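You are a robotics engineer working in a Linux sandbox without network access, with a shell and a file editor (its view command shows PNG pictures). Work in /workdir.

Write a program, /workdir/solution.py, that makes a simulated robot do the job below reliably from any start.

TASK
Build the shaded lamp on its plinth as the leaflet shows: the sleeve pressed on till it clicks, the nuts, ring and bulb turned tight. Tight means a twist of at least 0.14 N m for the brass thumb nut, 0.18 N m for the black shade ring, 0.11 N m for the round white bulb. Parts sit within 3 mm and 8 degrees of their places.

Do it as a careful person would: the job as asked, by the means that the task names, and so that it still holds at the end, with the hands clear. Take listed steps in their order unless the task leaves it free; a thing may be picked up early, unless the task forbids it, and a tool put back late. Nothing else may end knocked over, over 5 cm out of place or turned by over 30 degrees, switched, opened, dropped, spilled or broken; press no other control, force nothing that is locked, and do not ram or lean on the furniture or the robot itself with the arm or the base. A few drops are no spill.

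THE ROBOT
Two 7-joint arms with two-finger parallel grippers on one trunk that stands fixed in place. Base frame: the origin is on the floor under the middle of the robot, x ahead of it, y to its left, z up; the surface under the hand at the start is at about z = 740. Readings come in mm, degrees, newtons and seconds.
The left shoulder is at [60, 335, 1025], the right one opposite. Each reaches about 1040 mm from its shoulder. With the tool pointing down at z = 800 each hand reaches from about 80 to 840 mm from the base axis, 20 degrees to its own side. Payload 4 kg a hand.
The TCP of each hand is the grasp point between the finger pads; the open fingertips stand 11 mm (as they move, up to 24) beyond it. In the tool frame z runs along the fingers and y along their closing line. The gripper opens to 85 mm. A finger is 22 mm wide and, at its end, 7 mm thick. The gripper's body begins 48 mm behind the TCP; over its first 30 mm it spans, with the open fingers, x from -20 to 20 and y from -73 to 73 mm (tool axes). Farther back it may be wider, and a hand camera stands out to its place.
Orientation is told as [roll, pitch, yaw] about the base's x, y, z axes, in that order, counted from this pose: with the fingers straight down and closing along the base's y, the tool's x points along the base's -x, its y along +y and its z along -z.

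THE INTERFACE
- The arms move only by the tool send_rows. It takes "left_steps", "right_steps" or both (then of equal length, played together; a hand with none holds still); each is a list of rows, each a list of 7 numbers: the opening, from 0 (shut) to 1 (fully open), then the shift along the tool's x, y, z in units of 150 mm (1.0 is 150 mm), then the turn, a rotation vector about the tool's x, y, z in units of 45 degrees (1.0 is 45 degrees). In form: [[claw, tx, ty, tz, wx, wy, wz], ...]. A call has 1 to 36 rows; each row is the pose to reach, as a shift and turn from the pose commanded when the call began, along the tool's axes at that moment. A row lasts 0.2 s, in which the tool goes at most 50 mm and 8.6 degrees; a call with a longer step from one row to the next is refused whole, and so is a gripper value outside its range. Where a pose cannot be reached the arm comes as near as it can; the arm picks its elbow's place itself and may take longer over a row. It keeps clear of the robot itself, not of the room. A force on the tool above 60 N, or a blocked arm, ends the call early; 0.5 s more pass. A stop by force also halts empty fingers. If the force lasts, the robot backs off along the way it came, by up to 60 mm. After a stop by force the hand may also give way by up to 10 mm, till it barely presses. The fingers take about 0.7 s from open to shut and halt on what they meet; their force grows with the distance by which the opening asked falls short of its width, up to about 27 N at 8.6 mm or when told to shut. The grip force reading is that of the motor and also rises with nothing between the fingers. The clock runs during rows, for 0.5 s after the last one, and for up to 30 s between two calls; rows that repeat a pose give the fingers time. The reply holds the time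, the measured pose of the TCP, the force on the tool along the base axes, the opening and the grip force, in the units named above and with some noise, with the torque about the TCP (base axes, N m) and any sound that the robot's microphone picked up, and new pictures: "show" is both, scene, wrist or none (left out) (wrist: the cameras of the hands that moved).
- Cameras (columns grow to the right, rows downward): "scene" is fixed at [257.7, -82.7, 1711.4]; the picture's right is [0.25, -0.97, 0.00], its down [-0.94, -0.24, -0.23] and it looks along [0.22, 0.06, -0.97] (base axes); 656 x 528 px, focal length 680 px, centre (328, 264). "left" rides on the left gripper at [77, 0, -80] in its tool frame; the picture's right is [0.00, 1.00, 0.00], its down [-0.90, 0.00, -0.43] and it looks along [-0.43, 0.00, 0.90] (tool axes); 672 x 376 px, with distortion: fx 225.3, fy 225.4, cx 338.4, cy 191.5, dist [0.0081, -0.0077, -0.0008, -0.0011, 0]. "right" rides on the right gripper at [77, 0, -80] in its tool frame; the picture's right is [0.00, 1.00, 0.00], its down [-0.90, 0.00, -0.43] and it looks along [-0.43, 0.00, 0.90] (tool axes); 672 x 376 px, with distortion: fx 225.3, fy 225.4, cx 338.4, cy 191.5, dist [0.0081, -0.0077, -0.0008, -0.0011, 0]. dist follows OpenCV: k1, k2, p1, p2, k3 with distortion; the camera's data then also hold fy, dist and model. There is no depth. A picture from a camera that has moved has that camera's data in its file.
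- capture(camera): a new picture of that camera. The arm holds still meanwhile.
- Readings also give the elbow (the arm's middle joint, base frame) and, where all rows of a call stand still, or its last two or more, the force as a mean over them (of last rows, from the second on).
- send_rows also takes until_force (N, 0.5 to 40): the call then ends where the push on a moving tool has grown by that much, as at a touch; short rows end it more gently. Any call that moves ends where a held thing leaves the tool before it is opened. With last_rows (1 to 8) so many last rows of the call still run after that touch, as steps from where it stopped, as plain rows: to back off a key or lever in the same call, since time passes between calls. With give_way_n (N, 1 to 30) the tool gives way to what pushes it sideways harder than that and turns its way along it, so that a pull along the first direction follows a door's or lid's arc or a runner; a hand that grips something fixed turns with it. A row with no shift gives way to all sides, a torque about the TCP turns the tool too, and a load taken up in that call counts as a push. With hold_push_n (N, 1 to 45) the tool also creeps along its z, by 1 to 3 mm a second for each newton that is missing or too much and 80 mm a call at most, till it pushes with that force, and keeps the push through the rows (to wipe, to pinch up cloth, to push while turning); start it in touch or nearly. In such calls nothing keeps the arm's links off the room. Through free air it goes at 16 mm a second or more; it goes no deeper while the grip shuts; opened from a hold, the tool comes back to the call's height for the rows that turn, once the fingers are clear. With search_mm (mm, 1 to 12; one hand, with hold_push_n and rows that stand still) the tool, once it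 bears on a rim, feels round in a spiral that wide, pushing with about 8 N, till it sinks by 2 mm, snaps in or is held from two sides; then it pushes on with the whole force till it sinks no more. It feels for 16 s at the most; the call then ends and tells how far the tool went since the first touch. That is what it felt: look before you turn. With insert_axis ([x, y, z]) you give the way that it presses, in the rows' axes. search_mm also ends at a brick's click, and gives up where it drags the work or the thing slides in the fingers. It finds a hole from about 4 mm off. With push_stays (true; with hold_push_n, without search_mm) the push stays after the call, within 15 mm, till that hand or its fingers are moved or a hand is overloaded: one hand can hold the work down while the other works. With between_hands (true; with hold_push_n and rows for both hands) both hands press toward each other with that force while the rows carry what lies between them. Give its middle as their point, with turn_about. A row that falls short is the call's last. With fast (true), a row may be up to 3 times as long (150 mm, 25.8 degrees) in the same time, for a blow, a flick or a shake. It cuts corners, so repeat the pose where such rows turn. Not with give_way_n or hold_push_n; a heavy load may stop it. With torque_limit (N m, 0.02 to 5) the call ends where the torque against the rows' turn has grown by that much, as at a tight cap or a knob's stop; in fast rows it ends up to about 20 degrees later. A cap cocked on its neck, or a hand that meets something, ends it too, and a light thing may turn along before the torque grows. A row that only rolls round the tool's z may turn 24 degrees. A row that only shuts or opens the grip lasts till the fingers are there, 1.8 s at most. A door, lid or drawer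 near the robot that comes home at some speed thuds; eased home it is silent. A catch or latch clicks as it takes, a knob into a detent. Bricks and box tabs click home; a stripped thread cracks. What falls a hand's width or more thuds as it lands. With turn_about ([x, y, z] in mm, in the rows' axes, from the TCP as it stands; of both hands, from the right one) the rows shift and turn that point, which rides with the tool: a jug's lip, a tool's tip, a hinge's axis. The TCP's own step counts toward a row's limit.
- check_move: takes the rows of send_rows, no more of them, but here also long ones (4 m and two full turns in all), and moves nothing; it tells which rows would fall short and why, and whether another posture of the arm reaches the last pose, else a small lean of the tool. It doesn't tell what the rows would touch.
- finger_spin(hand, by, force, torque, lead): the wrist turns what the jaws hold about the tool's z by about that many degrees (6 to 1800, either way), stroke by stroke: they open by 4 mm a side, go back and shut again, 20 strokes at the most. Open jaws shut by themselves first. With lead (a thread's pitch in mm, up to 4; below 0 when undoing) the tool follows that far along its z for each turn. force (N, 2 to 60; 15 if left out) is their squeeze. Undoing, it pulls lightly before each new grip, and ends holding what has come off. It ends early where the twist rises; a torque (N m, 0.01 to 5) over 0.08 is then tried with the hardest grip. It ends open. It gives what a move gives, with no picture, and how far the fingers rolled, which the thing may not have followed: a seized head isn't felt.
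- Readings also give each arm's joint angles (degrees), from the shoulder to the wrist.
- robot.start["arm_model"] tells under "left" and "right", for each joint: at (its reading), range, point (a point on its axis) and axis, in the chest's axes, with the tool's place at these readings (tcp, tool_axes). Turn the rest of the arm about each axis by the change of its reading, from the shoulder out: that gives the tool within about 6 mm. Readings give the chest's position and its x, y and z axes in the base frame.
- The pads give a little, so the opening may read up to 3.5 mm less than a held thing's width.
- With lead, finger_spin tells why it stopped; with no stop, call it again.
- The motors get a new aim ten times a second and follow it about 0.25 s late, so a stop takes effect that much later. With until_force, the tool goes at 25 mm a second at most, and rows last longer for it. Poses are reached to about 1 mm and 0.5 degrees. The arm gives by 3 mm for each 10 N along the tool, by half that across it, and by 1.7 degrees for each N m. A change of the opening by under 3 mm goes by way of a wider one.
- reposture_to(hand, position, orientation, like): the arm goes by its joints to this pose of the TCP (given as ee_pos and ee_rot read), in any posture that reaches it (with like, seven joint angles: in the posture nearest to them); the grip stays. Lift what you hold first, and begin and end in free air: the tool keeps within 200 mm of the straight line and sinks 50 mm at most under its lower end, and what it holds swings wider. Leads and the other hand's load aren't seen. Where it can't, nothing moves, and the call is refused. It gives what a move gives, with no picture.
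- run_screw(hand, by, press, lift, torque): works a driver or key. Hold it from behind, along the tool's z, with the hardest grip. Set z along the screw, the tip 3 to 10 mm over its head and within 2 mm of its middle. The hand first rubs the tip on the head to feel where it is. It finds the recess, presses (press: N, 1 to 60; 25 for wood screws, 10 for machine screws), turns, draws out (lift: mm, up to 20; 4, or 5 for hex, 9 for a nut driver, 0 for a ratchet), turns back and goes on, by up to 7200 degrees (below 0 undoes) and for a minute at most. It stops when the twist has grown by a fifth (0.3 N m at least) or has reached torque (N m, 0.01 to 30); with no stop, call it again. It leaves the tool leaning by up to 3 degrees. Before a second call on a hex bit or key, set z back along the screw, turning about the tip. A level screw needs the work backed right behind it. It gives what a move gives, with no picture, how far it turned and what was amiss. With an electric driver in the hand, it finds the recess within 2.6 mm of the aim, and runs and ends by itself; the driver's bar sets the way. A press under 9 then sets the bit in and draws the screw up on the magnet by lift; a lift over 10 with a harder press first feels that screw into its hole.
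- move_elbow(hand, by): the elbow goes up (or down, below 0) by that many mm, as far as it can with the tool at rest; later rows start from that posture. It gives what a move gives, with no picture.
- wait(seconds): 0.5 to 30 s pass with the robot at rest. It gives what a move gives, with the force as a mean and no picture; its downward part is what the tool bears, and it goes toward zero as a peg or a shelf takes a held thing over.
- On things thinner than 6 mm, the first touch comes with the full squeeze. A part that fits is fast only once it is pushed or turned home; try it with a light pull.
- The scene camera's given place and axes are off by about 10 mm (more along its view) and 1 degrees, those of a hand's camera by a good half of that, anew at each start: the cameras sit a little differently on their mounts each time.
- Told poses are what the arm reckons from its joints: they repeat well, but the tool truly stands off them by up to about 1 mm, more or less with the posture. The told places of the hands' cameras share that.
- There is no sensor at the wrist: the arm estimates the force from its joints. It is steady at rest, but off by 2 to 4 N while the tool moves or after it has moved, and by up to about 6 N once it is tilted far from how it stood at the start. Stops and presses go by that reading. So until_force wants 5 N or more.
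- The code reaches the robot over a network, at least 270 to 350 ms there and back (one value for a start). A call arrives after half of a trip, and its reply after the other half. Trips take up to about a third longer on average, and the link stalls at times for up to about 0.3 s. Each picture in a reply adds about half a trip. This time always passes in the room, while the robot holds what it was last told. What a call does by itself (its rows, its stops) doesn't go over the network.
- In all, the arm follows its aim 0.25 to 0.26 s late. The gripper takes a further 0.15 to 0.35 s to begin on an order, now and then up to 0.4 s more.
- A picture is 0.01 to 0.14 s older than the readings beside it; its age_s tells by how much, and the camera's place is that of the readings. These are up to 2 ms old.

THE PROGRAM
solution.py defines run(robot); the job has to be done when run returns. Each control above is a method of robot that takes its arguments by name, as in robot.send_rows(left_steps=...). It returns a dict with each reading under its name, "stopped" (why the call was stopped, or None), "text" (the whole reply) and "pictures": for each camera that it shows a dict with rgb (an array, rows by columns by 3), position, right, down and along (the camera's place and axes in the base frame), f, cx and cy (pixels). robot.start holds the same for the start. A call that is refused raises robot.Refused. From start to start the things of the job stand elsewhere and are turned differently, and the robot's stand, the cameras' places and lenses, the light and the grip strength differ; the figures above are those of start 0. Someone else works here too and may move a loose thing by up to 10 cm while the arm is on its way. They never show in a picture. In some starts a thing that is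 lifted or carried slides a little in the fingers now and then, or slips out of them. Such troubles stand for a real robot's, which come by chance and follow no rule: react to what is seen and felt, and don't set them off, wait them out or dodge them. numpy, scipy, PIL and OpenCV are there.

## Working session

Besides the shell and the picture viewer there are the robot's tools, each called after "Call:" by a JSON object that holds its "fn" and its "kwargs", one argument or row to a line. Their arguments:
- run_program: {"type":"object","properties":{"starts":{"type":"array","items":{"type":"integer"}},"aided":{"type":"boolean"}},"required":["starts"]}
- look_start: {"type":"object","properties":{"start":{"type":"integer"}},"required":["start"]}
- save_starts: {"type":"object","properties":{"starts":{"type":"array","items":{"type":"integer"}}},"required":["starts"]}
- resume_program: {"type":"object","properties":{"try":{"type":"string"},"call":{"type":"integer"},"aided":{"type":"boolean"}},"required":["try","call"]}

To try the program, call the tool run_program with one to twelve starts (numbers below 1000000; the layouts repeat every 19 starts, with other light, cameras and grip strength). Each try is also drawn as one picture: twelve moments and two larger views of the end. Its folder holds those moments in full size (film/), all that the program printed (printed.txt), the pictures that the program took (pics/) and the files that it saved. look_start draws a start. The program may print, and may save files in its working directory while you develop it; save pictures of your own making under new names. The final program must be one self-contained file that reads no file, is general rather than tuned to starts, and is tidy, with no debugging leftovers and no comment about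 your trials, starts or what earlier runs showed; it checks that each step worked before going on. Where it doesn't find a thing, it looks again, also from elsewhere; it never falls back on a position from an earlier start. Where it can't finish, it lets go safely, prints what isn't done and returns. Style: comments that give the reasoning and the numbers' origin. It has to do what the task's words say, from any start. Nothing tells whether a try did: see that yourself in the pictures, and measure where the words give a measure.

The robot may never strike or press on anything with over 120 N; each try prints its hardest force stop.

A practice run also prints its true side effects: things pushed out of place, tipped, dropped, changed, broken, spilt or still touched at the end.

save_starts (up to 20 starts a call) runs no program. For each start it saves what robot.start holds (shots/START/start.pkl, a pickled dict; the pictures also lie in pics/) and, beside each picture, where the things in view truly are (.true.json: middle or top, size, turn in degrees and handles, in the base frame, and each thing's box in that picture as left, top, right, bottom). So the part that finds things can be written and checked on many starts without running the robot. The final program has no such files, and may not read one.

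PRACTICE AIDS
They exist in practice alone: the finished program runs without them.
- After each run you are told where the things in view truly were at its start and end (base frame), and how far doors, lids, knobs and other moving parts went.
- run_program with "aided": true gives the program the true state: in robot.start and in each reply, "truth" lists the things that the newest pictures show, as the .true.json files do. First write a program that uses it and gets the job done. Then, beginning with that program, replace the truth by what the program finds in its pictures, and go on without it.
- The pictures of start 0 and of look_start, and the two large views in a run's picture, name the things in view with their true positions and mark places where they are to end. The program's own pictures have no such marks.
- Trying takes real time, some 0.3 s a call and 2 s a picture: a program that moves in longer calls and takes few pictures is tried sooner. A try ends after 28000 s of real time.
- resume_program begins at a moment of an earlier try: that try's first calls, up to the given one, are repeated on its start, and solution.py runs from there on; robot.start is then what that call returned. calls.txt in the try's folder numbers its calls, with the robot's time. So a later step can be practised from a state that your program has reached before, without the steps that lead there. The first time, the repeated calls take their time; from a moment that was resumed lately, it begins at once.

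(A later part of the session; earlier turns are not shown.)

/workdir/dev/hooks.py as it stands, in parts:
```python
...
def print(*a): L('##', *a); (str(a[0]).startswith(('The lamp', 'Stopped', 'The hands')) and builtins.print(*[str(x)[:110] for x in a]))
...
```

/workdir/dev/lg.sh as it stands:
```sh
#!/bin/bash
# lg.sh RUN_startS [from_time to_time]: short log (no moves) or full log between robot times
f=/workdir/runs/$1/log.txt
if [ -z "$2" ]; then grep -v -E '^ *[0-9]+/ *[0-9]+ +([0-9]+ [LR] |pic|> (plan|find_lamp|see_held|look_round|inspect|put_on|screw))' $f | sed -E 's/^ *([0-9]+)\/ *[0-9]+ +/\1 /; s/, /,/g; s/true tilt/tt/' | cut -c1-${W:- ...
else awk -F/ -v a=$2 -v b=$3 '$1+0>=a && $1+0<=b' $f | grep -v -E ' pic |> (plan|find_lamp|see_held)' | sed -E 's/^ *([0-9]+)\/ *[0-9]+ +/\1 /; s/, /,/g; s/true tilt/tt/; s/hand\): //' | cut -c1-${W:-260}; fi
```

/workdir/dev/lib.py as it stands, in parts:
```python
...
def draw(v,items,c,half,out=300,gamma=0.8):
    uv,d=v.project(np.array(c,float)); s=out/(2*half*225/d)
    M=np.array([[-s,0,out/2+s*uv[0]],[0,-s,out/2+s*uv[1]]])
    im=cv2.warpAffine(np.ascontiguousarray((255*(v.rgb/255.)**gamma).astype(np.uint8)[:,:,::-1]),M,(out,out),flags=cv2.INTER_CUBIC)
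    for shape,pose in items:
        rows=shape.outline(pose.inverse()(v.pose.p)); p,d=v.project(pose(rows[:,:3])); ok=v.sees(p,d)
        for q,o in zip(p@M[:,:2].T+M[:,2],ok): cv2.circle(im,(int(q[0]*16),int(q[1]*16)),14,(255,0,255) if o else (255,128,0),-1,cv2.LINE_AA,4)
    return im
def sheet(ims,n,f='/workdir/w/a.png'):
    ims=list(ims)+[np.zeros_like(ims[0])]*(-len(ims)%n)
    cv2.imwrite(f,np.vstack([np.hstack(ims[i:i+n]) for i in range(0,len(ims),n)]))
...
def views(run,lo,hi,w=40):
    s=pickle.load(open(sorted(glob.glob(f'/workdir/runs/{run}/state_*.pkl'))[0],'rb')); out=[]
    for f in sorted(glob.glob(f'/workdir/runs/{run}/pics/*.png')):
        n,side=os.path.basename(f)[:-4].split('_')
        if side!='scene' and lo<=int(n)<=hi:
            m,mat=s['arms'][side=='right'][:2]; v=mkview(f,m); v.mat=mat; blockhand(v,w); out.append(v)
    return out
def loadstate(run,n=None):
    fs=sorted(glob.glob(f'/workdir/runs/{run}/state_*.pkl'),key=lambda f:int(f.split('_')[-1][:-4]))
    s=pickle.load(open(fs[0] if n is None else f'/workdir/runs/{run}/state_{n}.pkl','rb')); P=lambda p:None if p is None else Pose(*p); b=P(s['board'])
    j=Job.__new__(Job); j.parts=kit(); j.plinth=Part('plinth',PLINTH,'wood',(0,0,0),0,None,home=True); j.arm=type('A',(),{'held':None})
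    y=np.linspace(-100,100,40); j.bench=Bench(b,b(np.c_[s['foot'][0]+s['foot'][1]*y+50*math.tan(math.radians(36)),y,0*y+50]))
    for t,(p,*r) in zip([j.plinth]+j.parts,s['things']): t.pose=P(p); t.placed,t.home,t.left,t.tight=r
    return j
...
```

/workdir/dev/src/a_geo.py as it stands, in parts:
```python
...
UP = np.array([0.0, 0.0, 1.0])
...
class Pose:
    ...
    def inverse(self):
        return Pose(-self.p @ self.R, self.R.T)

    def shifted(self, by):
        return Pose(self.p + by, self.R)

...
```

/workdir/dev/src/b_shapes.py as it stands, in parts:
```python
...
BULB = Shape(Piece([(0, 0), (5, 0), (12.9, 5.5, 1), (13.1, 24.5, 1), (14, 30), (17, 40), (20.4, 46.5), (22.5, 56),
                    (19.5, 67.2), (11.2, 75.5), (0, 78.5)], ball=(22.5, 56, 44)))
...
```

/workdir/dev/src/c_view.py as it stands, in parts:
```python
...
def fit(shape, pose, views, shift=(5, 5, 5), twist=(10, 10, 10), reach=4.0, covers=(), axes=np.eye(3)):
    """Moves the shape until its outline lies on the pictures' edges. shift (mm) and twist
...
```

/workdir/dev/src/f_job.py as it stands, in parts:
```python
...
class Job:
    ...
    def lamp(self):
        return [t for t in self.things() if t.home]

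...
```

```bash
cd /workdir && W=190 dev/lg.sh 033_start170 | awk '/=== mount bulb/{f=1} f' | head -120
```

```text
870 === mount bulb at call 429
870 > pick_up bulb
870 < plan left final True lean 0 grasp [0.0,0.0,66.2] open 62 picktilt 0 posture [-42.3,78.1,693.3] -> [475.5,-90.9,798.6] tilt 0 posture [-44.1,68.3,613.7]
880 locate bulb (87,87) [314.6,-301.2,791.9] tilt 0 | err [0.6,-0.2,0.9] tt 0 0.7s
880 < plan left final True lean 0 grasp [0.0,0.0,66.2] open 62 picktilt 0 posture [-42.3,78.1,693.2] -> [475.5,-90.9,798.6] tilt 0 posture [-44.1,68.3,613.7]
899 < see_held moved [0.1,-0.1,0.7] 0.0deg shares [0.56,0.57,0.35,0.51] [474.8,-90.7,884.5] tilt 0 | err [-0.2,-0.7,0.5] tt 0
899 < find_lamp sleeve moved [-0.4,-0.4,0.0] 0.00deg share 0.41 n 248 [475.1,-91.3,807.9] tilt 0 | err [-0.9,-1.3,-0.1] tt 0
914 < find_lamp sleeve moved [-0.1,0.1,0.0] 0.00deg share 0.38 n 236 [475.0,-91.1,807.9] tilt 0 | err [0.0,-1.1,-0.1] tt 0
914 < inspect left 9.6 shares [0.28,0.56,0.63] [475.0,-91.1,847.4] tilt 0 | err [0.0,-1.1,0.4] tt 0
922 > find_axis bulb
926 < find_axis [476.12 -90.38] was [475.0,-91.1,808.2] z 808.4 share 0.45 [476.1,-90.4,847.6] tilt 0 | err [1.1,-0.4,0.6] tt 0
940 < screw tight False left 6.0
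948 < find_lamp sleeve moved [-0.2,0.4,-0.0] 0.00deg share 0.47 n 226 [474.8,-90.7,807.9] tilt 0 | err [-1.2,-0.7,-1.1] tt 0
948 < inspect left 9.7 shares [0.22,0.56,0.62] [474.8,-90.7,847.6] tilt 0 | err [-1.2,-0.7,0.6] tt 0
948 ## The bulb is not on yet: the sleeve's catch let go.
948 > recover
948 > straighten
954 === mount bulb at call 480
954 > click_home
957 off [1.5,-0.7,-0.3]
962 < find_lamp sleeve moved [0.1,-0.2,0.0] 0.00deg share 0.45 n 214 [474.9,-90.9,807.9] tilt 0 | err [-1.1,-0.9,-1.1] tt 0
962 < inspect left 9.9 shares [0.22,0.59,0.64] [474.9,-90.9,847.7] tilt 0 | err [-1.1,-0.9,0.7] tt 0
970 > find_axis bulb
974 < find_axis [475.94 -90.33] was [474.9,-90.9,808.5] z 808.2 share 0.39 [475.9,-90.4,847.4] tilt 0 | err [-0.1,-0.4,0.4] tt 0
983 off [0.9,0.2,1.4]
985 off [0.9,0.1,1.6]
992 off [0.6,-1.0,9.1]
1004 < find_lamp sleeve moved [0.9,0.1,0.0] 0.00deg share 0.37 n 280 [475.8,-90.8,807.9] tilt 0 | err [-0.2,-0.8,-0.1] tt 0
1004 < inspect left 9.0 shares [0.44,0.66,0.66] [475.8,-90.8,846.8] tilt 0 | err [-0.2,-0.8,0.8] tt 0
1012 > find_axis bulb
1019 < find_axis [476.27 -90.42] was [475.8,-90.8,807.6] z 807.2 share 0.43 [476.3,-90.4,846.4] tilt 0 | err [0.3,-0.4,0.4] tt 0
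1031 < screw tight False left 4.5
1040 < find_lamp sleeve moved [-0.5,0.1,0.0] 0.00deg share 0.44 n 228 [475.3,-90.7,807.9] tilt 0 | err [-0.7,-0.7,-1.1] tt 0
1040 < inspect left 9.1 shares [0.25,0.58,0.63] [475.3,-90.7,846.9] tilt 0 | err [-0.7,-0.7,0.9] tt 0
1040 ## The bulb is not on yet: the sleeve's catch let go.
1040 > recover
1040 > straighten
1046 === mount bulb at call 531
1046 > click_home
1054 < find_lamp sleeve moved [-0.1,-0.3,-0.0] 0.00deg share 0.45 n 212 [475.2,-90.9,807.9] tilt 0 | err [-0.8,-0.9,-1.1] tt 0
1054 < inspect left 9.3 shares [0.22,0.59,0.63] [475.2,-90.9,847.1] tilt 0 | err [-0.8,-0.9,1.1] tt 0
1063 > find_axis bulb
1068 off [-0.3,-1.3,0.9]
1068 < find_axis [476.25 -90.48] was [475.2,-90.9,807.8] z 807.5 share 0.42 [476.2,-90.5,846.8] tilt 0 | err [0.2,-0.5,0.8] tt 0
1083 off [0.3,-1.3,9.3]
1095 < find_lamp sleeve moved [0.7,0.2,0.0] 0.00deg share 0.39 n 265 [475.9,-90.7,807.9] tilt 0 | err [-0.1,-0.7,-0.1] tt 0
1095 < inspect left 8.1 shares [0.6,0.65,0.65] [475.9,-90.7,845.9] tilt 0 | err [-0.1,-0.7,0.9] tt 0
1102 > find_axis bulb
1109 < find_axis [476.22 -90.31] was [475.9,-90.7,806.6] z 806.4 share 0.50 [476.2,-90.3,845.7] tilt 0 | err [0.2,-0.3,0.7] tt 0
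1123 < screw tight False left 3.6
1130 < find_lamp sleeve moved [-0.4,0.0,0.0] 0.00deg share 0.43 n 212 [475.4,-90.6,807.9] tilt 0 | err [-0.6,0.4,-1.1] tt 0
1130 < inspect left 7.9 shares [0.38,0.54,0.56] [475.4,-90.6,845.8] tilt 0 | err [-0.6,0.4,0.8] tt 0
1130 ## The bulb is not on yet: the sleeve's catch let go.
1130 > recover
1130 > straighten
1136 === mount bulb at call 582
1136 > click_home
1144 < find_lamp sleeve moved [0.0,-0.1,0.0] 0.00deg share 0.43 n 219 [475.4,-90.8,808.0] tilt 0 | err [-0.6,0.2,-1.0] tt 0
1144 < inspect left 7.3 shares [0.56,0.57,0.61] [475.4,-90.8,845.3] tilt 0 | err [-0.6,0.2,0.3] tt 0
1152 > find_axis bulb
1156 < find_axis [476.15 -90.81] was [475.4,-90.8,805.9] z 806.1 share 0.36 [476.2,-90.8,845.6] tilt 0 | err [0.2,0.2,0.6] tt 0
1172 off [0.4,-0.6,9.2]
1184 < find_lamp sleeve moved [0.7,-0.2,0.0] 0.00deg share 0.40 n 250 [476.1,-90.9,808.2] tilt 0 | err [0.1,-0.9,0.2] tt 0
1184 < inspect left 5.6 shares [0.66,0.68,0.68] [476.1,-90.9,844.2] tilt 0 | err [0.1,-0.9,0.2] tt 0
1192 > find_axis bulb
1199 < find_axis [476.18 -90.42] was [476.1,-90.9,804.3] z 804.3 share 0.52 [476.2,-90.4,844.2] tilt 0 | err [0.2,-0.4,0.2] tt 0
1212 < screw tight False left 1.1
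1220 < find_lamp sleeve moved [-0.7,0.4,0.0] 0.00deg share 0.46 n 226 [475.4,-90.5,808.9] tilt 0 | err [-0.6,-0.5,-0.1] tt 0
1220 locate bulb (87,87) NONE 1.1s
1241 locate bulb (120,192) NONE 1.2s
1252 off [-1.3,-0.0,-1.6]
1269 locate bulb (120,192) NONE 1.7s
1296 locate bulb (120,192) NONE 1.7s
1322 locate bulb (120,192) NONE 2.3s
1322 ! inspect the bulb is not to be seen
1322 ## The bulb is not on yet: the bulb is not to be seen.
1322 ## Stopped: 4 tries at the bulb failed. Not done: bulb
1322 > recover
1322 > straighten
1341 off [1.2,-0.1,1.0]
1341 aim error median [0.26 0.25 0.25]
```

```bash
cd /workdir && ls runs/033_start170 | head -50; ls runs/033_start170/pics | tail -70 | head -20; W=230 dev/lg.sh 033_start170 1190 1222
```

```text
calls.txt
film
film.png
find_166.pkl
find_263.pkl
find_71.pkl
log.txt
pics
printed.txt
solution.py
state_158.pkl
state_254.pkl
state_284.pkl
state_314.pkl
state_34.pkl
state_363.pkl
state_429.pkl
state_480.pkl
state_531.pkl
state_582.pkl
state_63.pkl
664_left.json
664_left.png
666_left.json
666_left.png
671_left.json
671_left.png
673_left.json
673_left.png
682_left.json
682_left.png
684_left.json
684_left.png
686_left.json
686_left.png
689_left.json
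689_left.png
691_left.json
691_left.png
693_left.json
693_left.png
1192 614 L 17 f9 [476.2,-90.7,868.7] [0.0,0.0,-150.0] F [-0.4,0.0,2.7] Tz 0.08 w 52.0 0.1 j [65,-68]  
1192 > find_axis bulb
1194 615 L 8  [476.4,-91.1,868.9] [-0.1,-0.1,116.5] F [0.7,1.0,0.6] Tz -0.03 w 52.0 0.0 j [65,13]  
1199 617 L 15  [476.3,-90.6,869.5] [-0.1,0.0,-63.3] F [0.5,0.8,1.0] Tz -0.05 w 52.0 0.0 j [69,-144]  
1199 < find_axis [476.18 -90.42] was [476.1,-90.9,804.3] z 804.3 share 0.52 [476.2,-90.4,844.2] tilt 0 | err [0.2,-0.4,0.2] tt 0
1200 619 L 1  [476.6,-90.5,868.7] [-0.1,0.0,-63.4] F [0.4,0.7,1.2] Tz 0.02 w 52.0 0.0 j [69,-144]  
1202 620 L 1  [476.6,-90.4,868.6] [-0.1,0.1,-63.4] F [0.2,0.5,1.0] Tz -0.04 w 44.9 7.8 j [69,-144]  
1208 621 L 25  [476.7,-90.4,869.4] [-0.2,0.0,-3.4] F [1.6,0.9,1.2] Tz -0.04 w 44.9 3.8 j [70,118]  ['heard: pop']
1210 622 L 1  [476.7,-90.4,869.4] [-0.1,0.0,-3.4] F [1.8,0.8,0.9] Tz 0.0 w 52.0 0.1 j [70,118]  
1211 623 L 1  [476.7,-90.4,869.3] [-0.1,0.0,-3.4] F [1.9,0.6,0.9] Tz 0.02 w 52.0 0.1 j [70,118]  
1212 624 L 2  [476.0,-90.5,909.1] [-0.2,0.0,-3.4] F [0.7,0.6,0.3] Tz -0.07 w 52.0 0.0 j [75,120]  
1212 < screw tight False left 1.1
1212 > inspect bulb
1213 625 L 1  [475.9,-90.8,908.9] [-0.1,0.0,-3.4] F [1.0,0.9,1.6] Tz -0.07 w 60.0 0.0 j [75,120]  
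1216 626 L 5  [459.6,-27.9,931.6] [0.1,0.0,14.9] F [-0.4,-2.1,0.1] Tz -0.02 w 60.0 0.0 j [71,105]  
1218 628 L 4  [492.9,-154.2,932.1] [0.3,0.1,14.9] F [0.0,2.0,0.2] Tz -0.07 w 60.0 0.0 j [87,106]  
1220 630 L 2  [475.6,-90.3,932.0] [-0.1,0.0,14.8] F [1.0,-0.3,0.3] Tz -0.1 w 60.0 0.0 j [77,104]  
1220 < find_lamp sleeve moved [-0.7,0.4,0.0] 0.00deg share 0.46 n 226 [475.4,-90.5,808.9] tilt 0 | err [-0.6,-0.5,-0.1] tt 0
1220 locate bulb (87,87) NONE 1.1s
1220 > look_round
```

```bash
cd /workdir && cat dev/lib.py; cat w/q3.py; cat dev/t8.py
```

```text
import sys,json,glob,os,pickle,time
exec(''.join(open(f).read() for f in sorted(glob.glob('/workdir/dev/src/*.py'))))
def loadpic(f):
    d=json.load(open(f.replace('.png','.json'))); d['rgb']=cv2.imread(f)[:,:,::-1].copy(); return d
CAM=Pose([77,0,-80],np.array([[0,1,0],[-0.9024,0,-0.4309],[-0.4309,0,0.9024]]).T)
def mkview(f,mount=np.zeros(6),w=85):
    v=View(loadpic(f),mount); v.file=f; v.tool=v.told@CAM.inverse(); v.w=w
    return v
def getviews(run,side,cal=slice(1,8)):
    V=[mkview(f) for f in sorted(glob.glob(f'/workdir/runs/{run}/pics/*_{side}.png'))]
    cf=f'/workdir/w/cal_{run}_{side}.npy'
    if os.path.exists(cf): m=np.load(cf)
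    else:
        m=calibrate(V[cal])[0]; np.save(cf,m)
    for v in V: v.remount(m); blockhand(v)
    return V,m
def draw(v,items,c,half,out=300,gamma=0.8):
    uv,d=v.project(np.array(c,float)); s=out/(2*half*225/d)
    M=np.array([[-s,0,out/2+s*uv[0]],[0,-s,out/2+s*uv[1]]])
    im=cv2.warpAffine(np.ascontiguousarray((255*(v.rgb/255.)**gamma).astype(np.uint8)[:,:,::-1]),M,(out,out),flags=cv2.INTER_CUBIC)
    for shape,pose in items:
        rows=shape.outline(pose.inverse()(v.pose.p)); p,d=v.project(pose(rows[:,:3])); ok=v.sees(p,d)
        for q,o in zip(p@M[:,:2].T+M[:,2],ok): cv2.circle(im,(int(q[0]*16),int(q[1]*16)),14,(255,0,255) if o else (255,128,0),-1,cv2.LINE_AA,4)
    return im
def sheet(ims,n,f='/workdir/w/a.png'):
    ims=list(ims)+[np.zeros_like(ims[0])]*(-len(ims)%n)
    cv2.imwrite(f,np.vstack([np.hstack(ims[i:i+n]) for i in range(0,len(ims),n)]))
SH={'thumb nut':NUT,'contact insert':INSERT,'sleeve':SLEEVE,'shade ring':RING,'white bulb':BULB,'porcelain':HOLDER,'enamel':SHADE}
def truth(st):
    T={}
    for f in glob.glob(f'/workdir/shots/{st%19}/pics/*.true.json'):
        j=json.load(open(f))
        for x in j if isinstance(j,list) else j['things']: T[(x['name'],tuple(x['centre']))]=x
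    T=list(T.values())
    b=[t for t in T if t['name']=='shaded lamp work board'][0]
    B=Pose([*b['centre'][:2],752],turn(UP,b['yaw']+90))
    return T,B

def blockhand(v,w=85):
    for slab in hand_slabs(w)[:5]: v.block(v.tool(slab.reshape(-1,3)))
def views(run,lo,hi,w=40):
    s=pickle.load(open(sorted(glob.glob(f'/workdir/runs/{run}/state_*.pkl'))[0],'rb')); out=[]
    for f in sorted(glob.glob(f'/workdir/runs/{run}/pics/*.png')):
        n,side=os.path.basename(f)[:-4].split('_')
        if side!='scene' and lo<=int(n)<=hi:
            m,mat=s['arms'][side=='right'][:2]; v=mkview(f,m); v.mat=mat; blockhand(v,w); out.append(v)
    return out
def loadstate(run,n=None):
    fs=sorted(glob.glob(f'/workdir/runs/{run}/state_*.pkl'),key=lambda f:int(f.split('_')[-1][:-4]))
    s=pickle.load(open(fs[0] if n is None else f'/workdir/runs/{run}/state_{n}.pkl','rb')); P=lambda p:None if p is None else Pose(*p); b=P(s['board'])
    j=Job.__new__(Job); j.parts=kit(); j.plinth=Part('plinth',PLINTH,'wood',(0,0,0),0,None,home=True); j.arm=type('A',(),{'held':None})
    y=np.linspace(-100,100,40); j.bench=Bench(b,b(np.c_[s['foot'][0]+s['foot'][1]*y+50*math.tan(math.radians(36)),y,0*y+50]))
    for t,(p,*r) in zip([j.plinth]+j.parts,s['things']): t.pose=P(p); t.placed,t.home,t.left,t.tight=r
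    return j
def rate(part,pose,V,j):
    shape=part.shape; others=j.things(part); middle=pose(shape.middle)
    near=sorted((v for v in V if v.sees(*v.project(middle))),key=lambda v:np.linalg.norm(v.pose.p-middle))[:6]
    pose,share,amount=fit(shape,pose,near,(3,3,1),reach=3,covers=[o for o in others if o.shape is not PLINTH])
    sc,col,_=likeness(part,pose(shape.middle)[None],pose.R[None],V); gap=j.bench.support(others)(pose(shape.rims))
    return f'{pose(shape.middle).round(1)} tilt {pose.tilt:.0f} score {sc[0]:.2f} col {col[0]:.2f} share {share:.2f} amount {amount/max(len(near),1):.0f} n {len(near)} gap {gap:.1f}'
def at(part,c,axis): R=swing(UP,unit(np.array(axis,float))); return Pose(np.array(c)-R@part.shape.middle,R)
def loadfind(f):
    d=pickle.load(open(f,'rb')); s=d['state']; P=lambda p:None if p is None else Pose(*p); b=P(s['board'])
    j=Job.__new__(Job); j.parts=kit(); j.plinth=Part('plinth',PLINTH,'wood',(0,0,0),0,None,home=True); j.arm=type('A',(),{'held':None})
    y=np.linspace(-100,100,40); j.bench=Bench(b,b(np.c_[s['foot'][0]+s['foot'][1]*y+50*math.tan(math.radians(36)),y,0*y+50]))
    for t,(p,*r) in zip([j.plinth]+j.parts,s['things']): t.pose=P(p); t.placed,t.home,t.left,t.tight=r
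    V=[]
    for x in d['views']:
        v=View.__new__(View); v.__dict__.update(x); v.rgb=cv2.imdecode(x['rgb'],1); v.pose=Pose(*x['pose']); v.maps={}; V.append(v)
    return j,j.parts[d['part']],V,d['truth']
KEY={'plinth': 'lamp plinth', 'holder': 'porcelain', 'thumb nut': 'thumb nut', 'insert': 'contact insert', 'sleeve': 'sleeve', 'shade': 'enamel', 'shade ring': 'shade ring', 'bulb': 'white bulb'}
def err(part,pose,T):
    T=[t for t in T if KEY[part.name] in t['name']]
    if pose is None or not T: return None
    c=pose(part.shape.height/2*UP); t=min(T,key=lambda t:np.linalg.norm(c-t['centre']))
    return np.linalg.norm(c-t['centre']),pose.tilt,t['tilt']
exec(open('/workdir/dev/lib.py').read())
ims=[]
for n in sys.argv[1:]:
    a,b=n.split('/'); j,p,V,T=loadfind(glob.glob(f'/workdir/runs/*_start{a}/find_{b}.pkl')[-1]); was,p.pose=p.pose,None
    pose=locate(p,V,j.bench,j.things(),j.places(was(p.shape.middle),130),was)
    t=min([t for t in T if KEY[p.name] in t['name']],key=lambda t:np.linalg.norm(was(p.shape.middle)-t['centre']))
    print(n,p.name,'true',t['centre'],t['tilt'],'was',was(p.shape.middle).round())
    if pose: print('   found',rate(p,pose,V,j))
    if t['tilt'] in (0,180): print('   true ',rate(p,at(p,t['centre'],[0,0.001,1 if t['tilt']==0 else -1]),V,j))
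    for v in V[::2]: ims.append(draw(v,[(p.shape,pose)] if pose else [],pose(p.shape.middle) if pose else t['centre'],70,220))
    ims.append(draw(V[-1],[],t['centre'],70,220))
sheet(ims,6)
# t8.py [glob]: offline locate on find dumps
exec(open('/workdir/dev/lib.py').read())
fs=sorted(glob.glob('/workdir/runs/'+(sys.argv[1] if len(sys.argv)>1 else '032*')+'/find_*.pkl'),key=lambda f:(f.split('/')[-2],int(f.split('_')[-1][:-4])))
k,n=(int(sys.argv[2]),int(sys.argv[3])) if len(sys.argv)>2 else (0,1)
good=0; t0=time.time()
for f in fs[k::n]:
    j,p,V,T=loadfind(f); was,p.pose=p.pose,None
    if was is None: continue
    pose=locate(p,V,j.bench,j.things(),j.places(was(p.shape.middle),130),was); e=err(p,pose,T)
    t=min([t for t in T if KEY[p.name] in t['name']] or [dict(centre=[0,0,0],tilt=-1)],key=lambda t:np.linalg.norm(was(p.shape.middle)-t['centre']))
    vis=sum(bool(v.sees(*v.project(np.array(t['centre'])))) for v in V)
    if e and e[0]<4.5 and abs(e[1]-e[2])<9: good+=1
    else: print(f.split('start')[1],p.name,'true',j.bench.board.inverse()(t['centre']).round(),t['tilt'],'vis',vis,'->',e and np.round(e),flush=True)
print('good',good,len(fs[k::n]),'%.0fs'%(time.time()-t0))
```

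```bash
cd /workdir && cat > w/q9.py <<'E'
exec(open('/workdir/dev/lib.py').read())
run='033_start170'; j=loadstate(run,582); V=views(run,626,632,60)
seat=j.seat(j.parts[-1]); ims=[]; lamp=j.lamp(); print(len(V))
for h in (0,4.5,9):
    pose,share,_=fit(BULB,seat.shifted(h*UP),V,(1.5,1.5,3),(3,3,0.5),3,lamp); off=seat.inverse()@pose
    print(h,share,off.p.round(1),off.tilt)
    for v in V: ims.append(draw(v,[(BULB,pose)],seat.p+40*UP,70,300))
sheet(ims,3)
E
python w/q9.py
```

```text
2
0 0.3478074437850335 [ 0.3 -0.6  3.3] 0.29702154159290367
4.5 0.5621772100310034 [-2.6  2.1  8. ] 4.405539407042385
9 0.6015959292744434 [ 0.6 -1.9  8.1] 0.863078559064071
```

View /workdir/w/a.png

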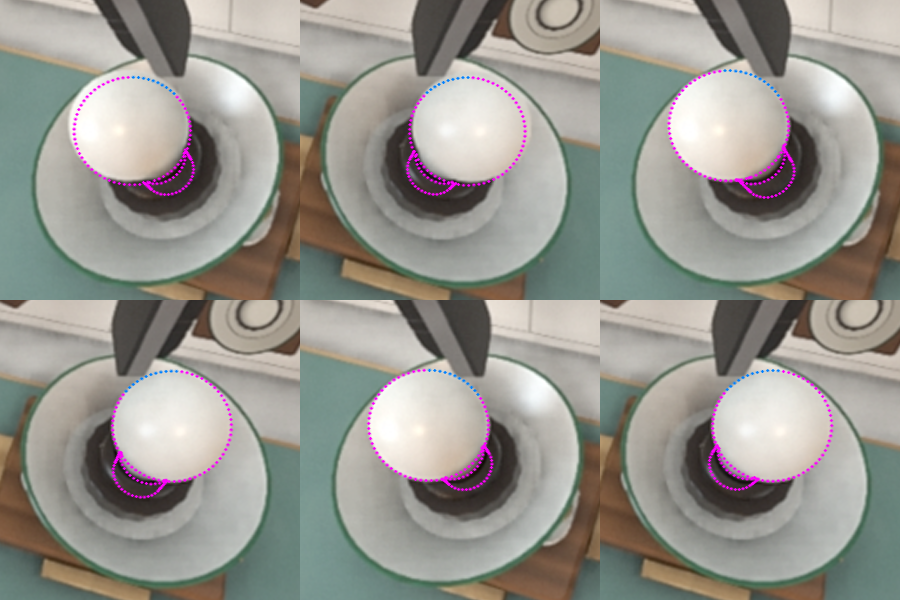

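```bash
cd /workdir
W=170 dev/lg.sh 033_start153 | awk '/=== mount bulb/{f=1} f' | head -50; ls runs/033_start153/find*; cat runs/033_start170/pics/664_left.json; echo; W=170 dev/lg.sh 033_start159 | awk '/=== mount bulb/{f=1} f' | grep -v -E 'straighten|off \[|> find_axis' | head -70
```

```text
778 === mount bulb at call 432
778 > pick_up bulb
784 < plan left final True lean 0 grasp [0.0,0.0,66.2] open 62 picktilt 0 posture [-18.5,68.8,644.6] -> [425.0,-39.1,798.9] tilt 0 posture [-23.4,60.1,544.0]
791 off [-0.4,0.3,2.4]
796 locate bulb (87,87) [261.9,-261.9,796.3] tilt 42 | err [6.9,9.1,5.3] tt 0 0.6s
796 < plan left final True lean 30 grasp [5.1,0.0,64.9] open 62 picktilt 16 posture [-14.8,78.0,660.0] -> [425.0,-39.1,798.9] tilt 0 posture [-93.1,47.8,517.7]
815 < see_held moved [0.1,0.2,-1.3] 0.0deg shares [0.42,0.33,0.24,0.42] [424.4,-38.9,886.7] tilt 0 | err [8.4,8.1,-5.3] tt 41
815 < find_lamp sleeve moved [-0.2,-1.1,0.0] 0.00deg share 0.49 n 59 [424.8,-40.2,808.2] tilt 0 | err [-0.2,-0.2,0.2] tt 0
830 < find_lamp sleeve moved [0.0,0.0,0.0] 0.00deg share 0.18 n 269 [424.8,-40.2,808.2] tilt 0 | err [-0.2,-0.2,0.2] tt 0
830 locate bulb (87,87) [425.3,-38.7,828.0] tilt 0 | err [11.3,13.3,-17.0] tt 89 0.7s
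830 < inspect left None shares [0.11,0.55,0.55] [425.3,-38.7,828.0] tilt 0 | err [11.3,13.3,-17.0] tt 89
830 ## The bulb is not on yet: the bulb is not on its seat.
830 > recover
830 > straighten
838 === mount bulb at call 464
838 > pick_up bulb
838 < plan left final True lean 0 grasp [0.0,0.0,66.2] open 62 picktilt 0 posture [-82.1,58.8,541.2] -> [424.8,-40.2,798.9] tilt 0 posture [-83.3,60.2,544.6]
847 locate bulb (87,87) NONE 0.5s
866 locate bulb (120,192) NONE 0.7s
887 off [1.4,0.6,0.2]
892 locate bulb (120,192) NONE 1.6s
908 off [0.5,-1.2,-1.1]
918 locate bulb (120,192) NONE 2.0s
946 locate bulb (120,192) [425.6,-38.9,828.8] tilt 0 | err [11.6,13.1,-16.2] tt 89 2.3s
946 < plan right final True lean 0 grasp [0.0,0.0,66.2] open 62 picktilt 0 posture [-95.2,53.9,491.0] -> [424.8,-40.2,798.9] tilt 0 posture [-95.6,55.0,492.3]
957 locate bulb (87,87) NONE 0.8s
981 locate bulb (120,192) NONE 1.4s
1006 locate bulb (120,192) [425.5,-39.1,829.2] tilt 0 | err [11.5,12.9,-15.8] tt 89 2.3s
1006 < plan left final True lean 0 grasp [0.0,0.0,66.2] open 62 picktilt 0 posture [82.9,59.0,541.8] -> [424.8,-40.2,798.9] tilt 0 posture [81.7,60.2,544.6]
1016 locate bulb (87,87) [425.8,-39.4,828.4] tilt 0 | err [11.8,12.6,-16.6] tt 89 1.2s
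1016 < plan left final True lean 0 grasp [0.0,0.0,66.2] open 62 picktilt 0 posture [82.9,58.9,542.1] -> [424.8,-40.2,798.9] tilt 0 posture [81.7,60.2,544.6]
1035 < see_held moved [0.0,0.0,0.0] 0.0deg shares [0.7,0.23,0.14,0.08] [424.7,-40.1,885.4] tilt 0 | err [13.7,11.9,-15.6] tt 88
1035 < find_lamp sleeve moved [0.7,0.5,0.0] 0.00deg share 0.41 n 324 [425.5,-39.7,808.2] tilt 0 | err [0.5,0.3,0.2] tt 0
1051 < find_lamp sleeve moved [0.6,-0.1,0.0] 0.00deg share 0.26 n 257 [426.0,-39.8,808.2] tilt 0 | err [1.0,0.2,0.2] tt 0
1051 locate bulb (87,87) [426.9,-37.8,830.0] tilt 0 | err [10.9,13.2,-13.0] tt 79 0.9s
1051 < inspect left None shares [0.65,0.68,0.66] [426.9,-37.8,830.0] tilt 0 | err [10.9,13.2,-13.0] tt 79
1051 ## The bulb is not on yet: the bulb is not on its seat.
1051 > recover
1051 > straighten
1065 === mount bulb at call 603
1065 > pick_up bulb
1065 < plan left final True lean 0 grasp [0.0,0.0,66.2] open 62 picktilt 0 posture [-82.4,59.1,542.1] -> [426.0,-39.8,798.9] tilt 0 posture [-83.5,60.2,545.1]
1074 off [0.5,1.5,1.7]
1074 locate bulb (87,87) NONE 0.8s
1097 locate bulb (120,192) NONE 1.1s
1122 locate bulb (120,192) NONE 1.9s
1137 off [-1.2,1.1,-0.7]
1147 locate bulb (120,192) NONE 1.7s
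1154 off [1.2,-0.6,-0.8]
1175 locate bulb (120,192) [426.8,-37.6,830.2] tilt 0 | err [10.8,13.4,-12.8] tt 79 2.5s
runs/033_start153/find_164.pkl
runs/033_start153/find_260.pkl
runs/033_start153/find_462.pkl
runs/033_start153/find_472.pkl
runs/033_start153/find_541.pkl
runs/033_start153/find_580.pkl
runs/033_start153/find_601.pkl
runs/033_start153/find_611.pkl
runs/033_start153/find_679.pkl
runs/033_start153/find_71.pkl
runs/033_start153/find_748.pkl
runs/033_start153/find_769.pkl
runs/033_start153/find_780.pkl
runs/033_start153/find_801.pkl
{"position": [575.0, -109.8, 1011.9], "right": [0.4981, -0.8671, 0.0012], "down": [-0.7831, -0.4493, 0.4298], "along": [-0.3721, -0.2151, -0.9029], "f": 225.3, "cx": 338.4, "cy": 191.5, "fy": 225.4, "dist": [0.0081, -0.0077, -0.0008, -0.0011, 0], "model": "radial", "age_s": 0.107}
1136 === mount bulb at call 613
1136 > pick_up bulb
1136 < plan right final True lean 0 grasp [0.0,0.0,66.2] open 62 picktilt 0 posture [92.3,52.1,512.5] -> [524.4,62.5,799.1] tilt 0 posture [92.7,70.4,629.4]
1145 locate bulb (87,87) [403.6,32.2,792.4] tilt 0 | err [0.6,1.2,1.4] tt 0 0.9s
1145 < plan right final True lean 0 grasp [0.0,0.0,66.2] open 62 picktilt 0 posture [92.3,52.2,513.5] -> [524.4,62.5,799.1] tilt 0 posture [92.7,70.4,629.4]
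1163 < see_held moved [0.1,0.7,1.3] 0.0deg shares [0.54,0.55,0.34,0.51] [524.3,63.1,884.0] tilt 0 | err [0.3,1.1,-0.0] tt 0
1163 < find_lamp sleeve moved [-0.5,0.1,-0.0] 0.23deg share 0.37 n 311 [523.9,62.6,808.4] tilt 0 | err [-1.1,2.6,0.4] tt 0
1179 < find_lamp sleeve moved [-0.0,0.3,0.0] 0.40deg share 0.39 n 241 [523.9,62.9,808.4] tilt 0 | err [-1.1,2.9,0.4] tt 0
1179 < inspect left 9.0 shares [0.18,0.33,0.49] [523.9,62.9,847.3] tilt 0 | err [-1.1,2.9,0.3] tt 0
1194 < find_axis [525.04  62.02] was [523.9,62.9,808.1] z 808.3 share 0.34 [525.0,62.0,847.6] tilt 0 | err [0.0,2.0,0.6] tt 0
1207 < screw tight False left 6.0
1216 < find_lamp sleeve moved [0.0,0.2,0.0] 0.70deg share 0.32 n 243 [523.9,63.2,808.3] tilt 0 | err [-1.1,1.2,0.3] tt 0
1216 < inspect left 9.1 shares [0.3,0.63,0.63] [523.9,63.1,847.4] tilt 0 | err [-1.1,1.1,1.4] tt 0
1216 ## The bulb is not on yet: the sleeve's catch let go.
1216 > recover
1232 === mount bulb at call 665
1232 > click_home
1240 < find_lamp sleeve moved [-0.1,0.8,0.0] 1.21deg share 0.35 n 218 [523.8,64.0,808.3] tilt 0 | err [-1.2,2.0,0.3] tt 0
1240 < inspect left 9.1 shares [0.18,0.36,0.51] [523.8,64.0,847.3] tilt 0 | err [-1.2,2.0,1.3] tt 0
1257 < find_axis [524.9   63.33] was [523.9,64.0,808.1] z 808.2 share 0.35 [524.9,63.3,847.3] tilt 0 | err [-0.1,1.3,1.3] tt 0
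1284 < find_lamp sleeve moved [0.8,-0.9,0.0] 2.07deg share 0.33 n 218 [524.6,63.0,808.2] tilt 0 | err [-0.4,3.0,0.2] tt 0
1284 < inspect left 9.4 shares [0.22,0.51,0.55] [524.6,63.0,847.4] tilt 0 | err [-0.4,3.0,0.4] tt 0
1299 < find_axis [525.18  62.2 ] was [524.7,63.0,808.4] z 808.3 share 0.38 [525.2,62.2,847.3] tilt 0 | err [0.2,2.2,0.3] tt 0
1312 < screw tight False left 4.9
1320 < find_lamp sleeve moved [-0.5,0.5,0.0] 3.47deg share 0.32 n 218 [524.2,63.6,808.0] tilt 0 | err [-0.8,1.6,0.0] tt 0
1320 < inspect left 9.8 shares [0.28,0.58,0.58] [524.1,63.6,847.2] tilt 0 | err [-0.9,1.6,1.2] tt 0
1320 ## The bulb is not on yet: the sleeve's catch let go.
1320 > recover
1336 === mount bulb at call 718
1336 > click_home
1344 < find_lamp sleeve moved [0.3,0.4,0.0] 5.36deg share 0.35 n 222 [524.5,64.0,807.3] tilt 0 | err [-0.5,2.0,-0.7] tt 0
1344 < inspect left 11.0 shares [0.15,0.19,0.39] [524.5,64.0,846.7] tilt 0 | err [-0.5,2.0,0.7] tt 0
1360 < find_axis [525.17  63.35] was [524.5,64.0,809.5] z 810.5 share 0.32 [525.2,63.3,847.8] tilt 0 | err [0.2,1.3,1.8] tt 0
1389 < find_lamp sleeve moved [0.0,-1.7,0.0] 4.74deg share 0.31 n 256 [524.5,62.4,805.4] tilt 0 | err [-0.5,1.4,-2.6] tt 0
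1389 locate bulb (87,87) NONE 1.0s
1410 locate bulb (120,192) NONE 0.6s
1438 locate bulb (120,192) NONE 1.3s
1464 locate bulb (120,192) NONE 1.5s
1489 locate bulb (120,192) NONE 1.7s
1489 ! inspect the bulb is not to be seen
1489 ## The bulb is not on yet: the bulb is not to be seen.
1489 > recover
1503 === mount bulb at call 811
1503 > click_home
1510 < find_lamp sleeve moved [-0.2,0.1,0.0] 0.00deg share 0.21 n 518 [524.3,62.4,800.8] tilt 0 | err [-76.7,28.4,22.8] tt 55
1510 locate shade ring (87,87) NONE 0.8s
1529 locate bulb (120,192) NONE 1.0s
1529 locate shade ring (120,192) NONE 1.5s
1555 locate bulb (120,192) NONE 1.7s
1555 locate shade ring (120,192) NONE 1.7s
1584 locate bulb (120,192) NONE 1.8s
1584 locate shade ring (120,192) NONE 1.9s
1616 locate bulb (120,192) NONE 1.9s
1616 locate shade ring (120,192) NONE 2.3s
1616 ! inspect the shade ring is not to be seen
1616 ! click_home the shade ring is not to be seen
1616 ## The bulb is not on yet: the shade ring is not to be seen.
1616 ## Stopped: 4 tries at the bulb failed. Not done: shade ring,bulb
1616 > recover
1635 aim error median [0.27 0.28 0.34]
```

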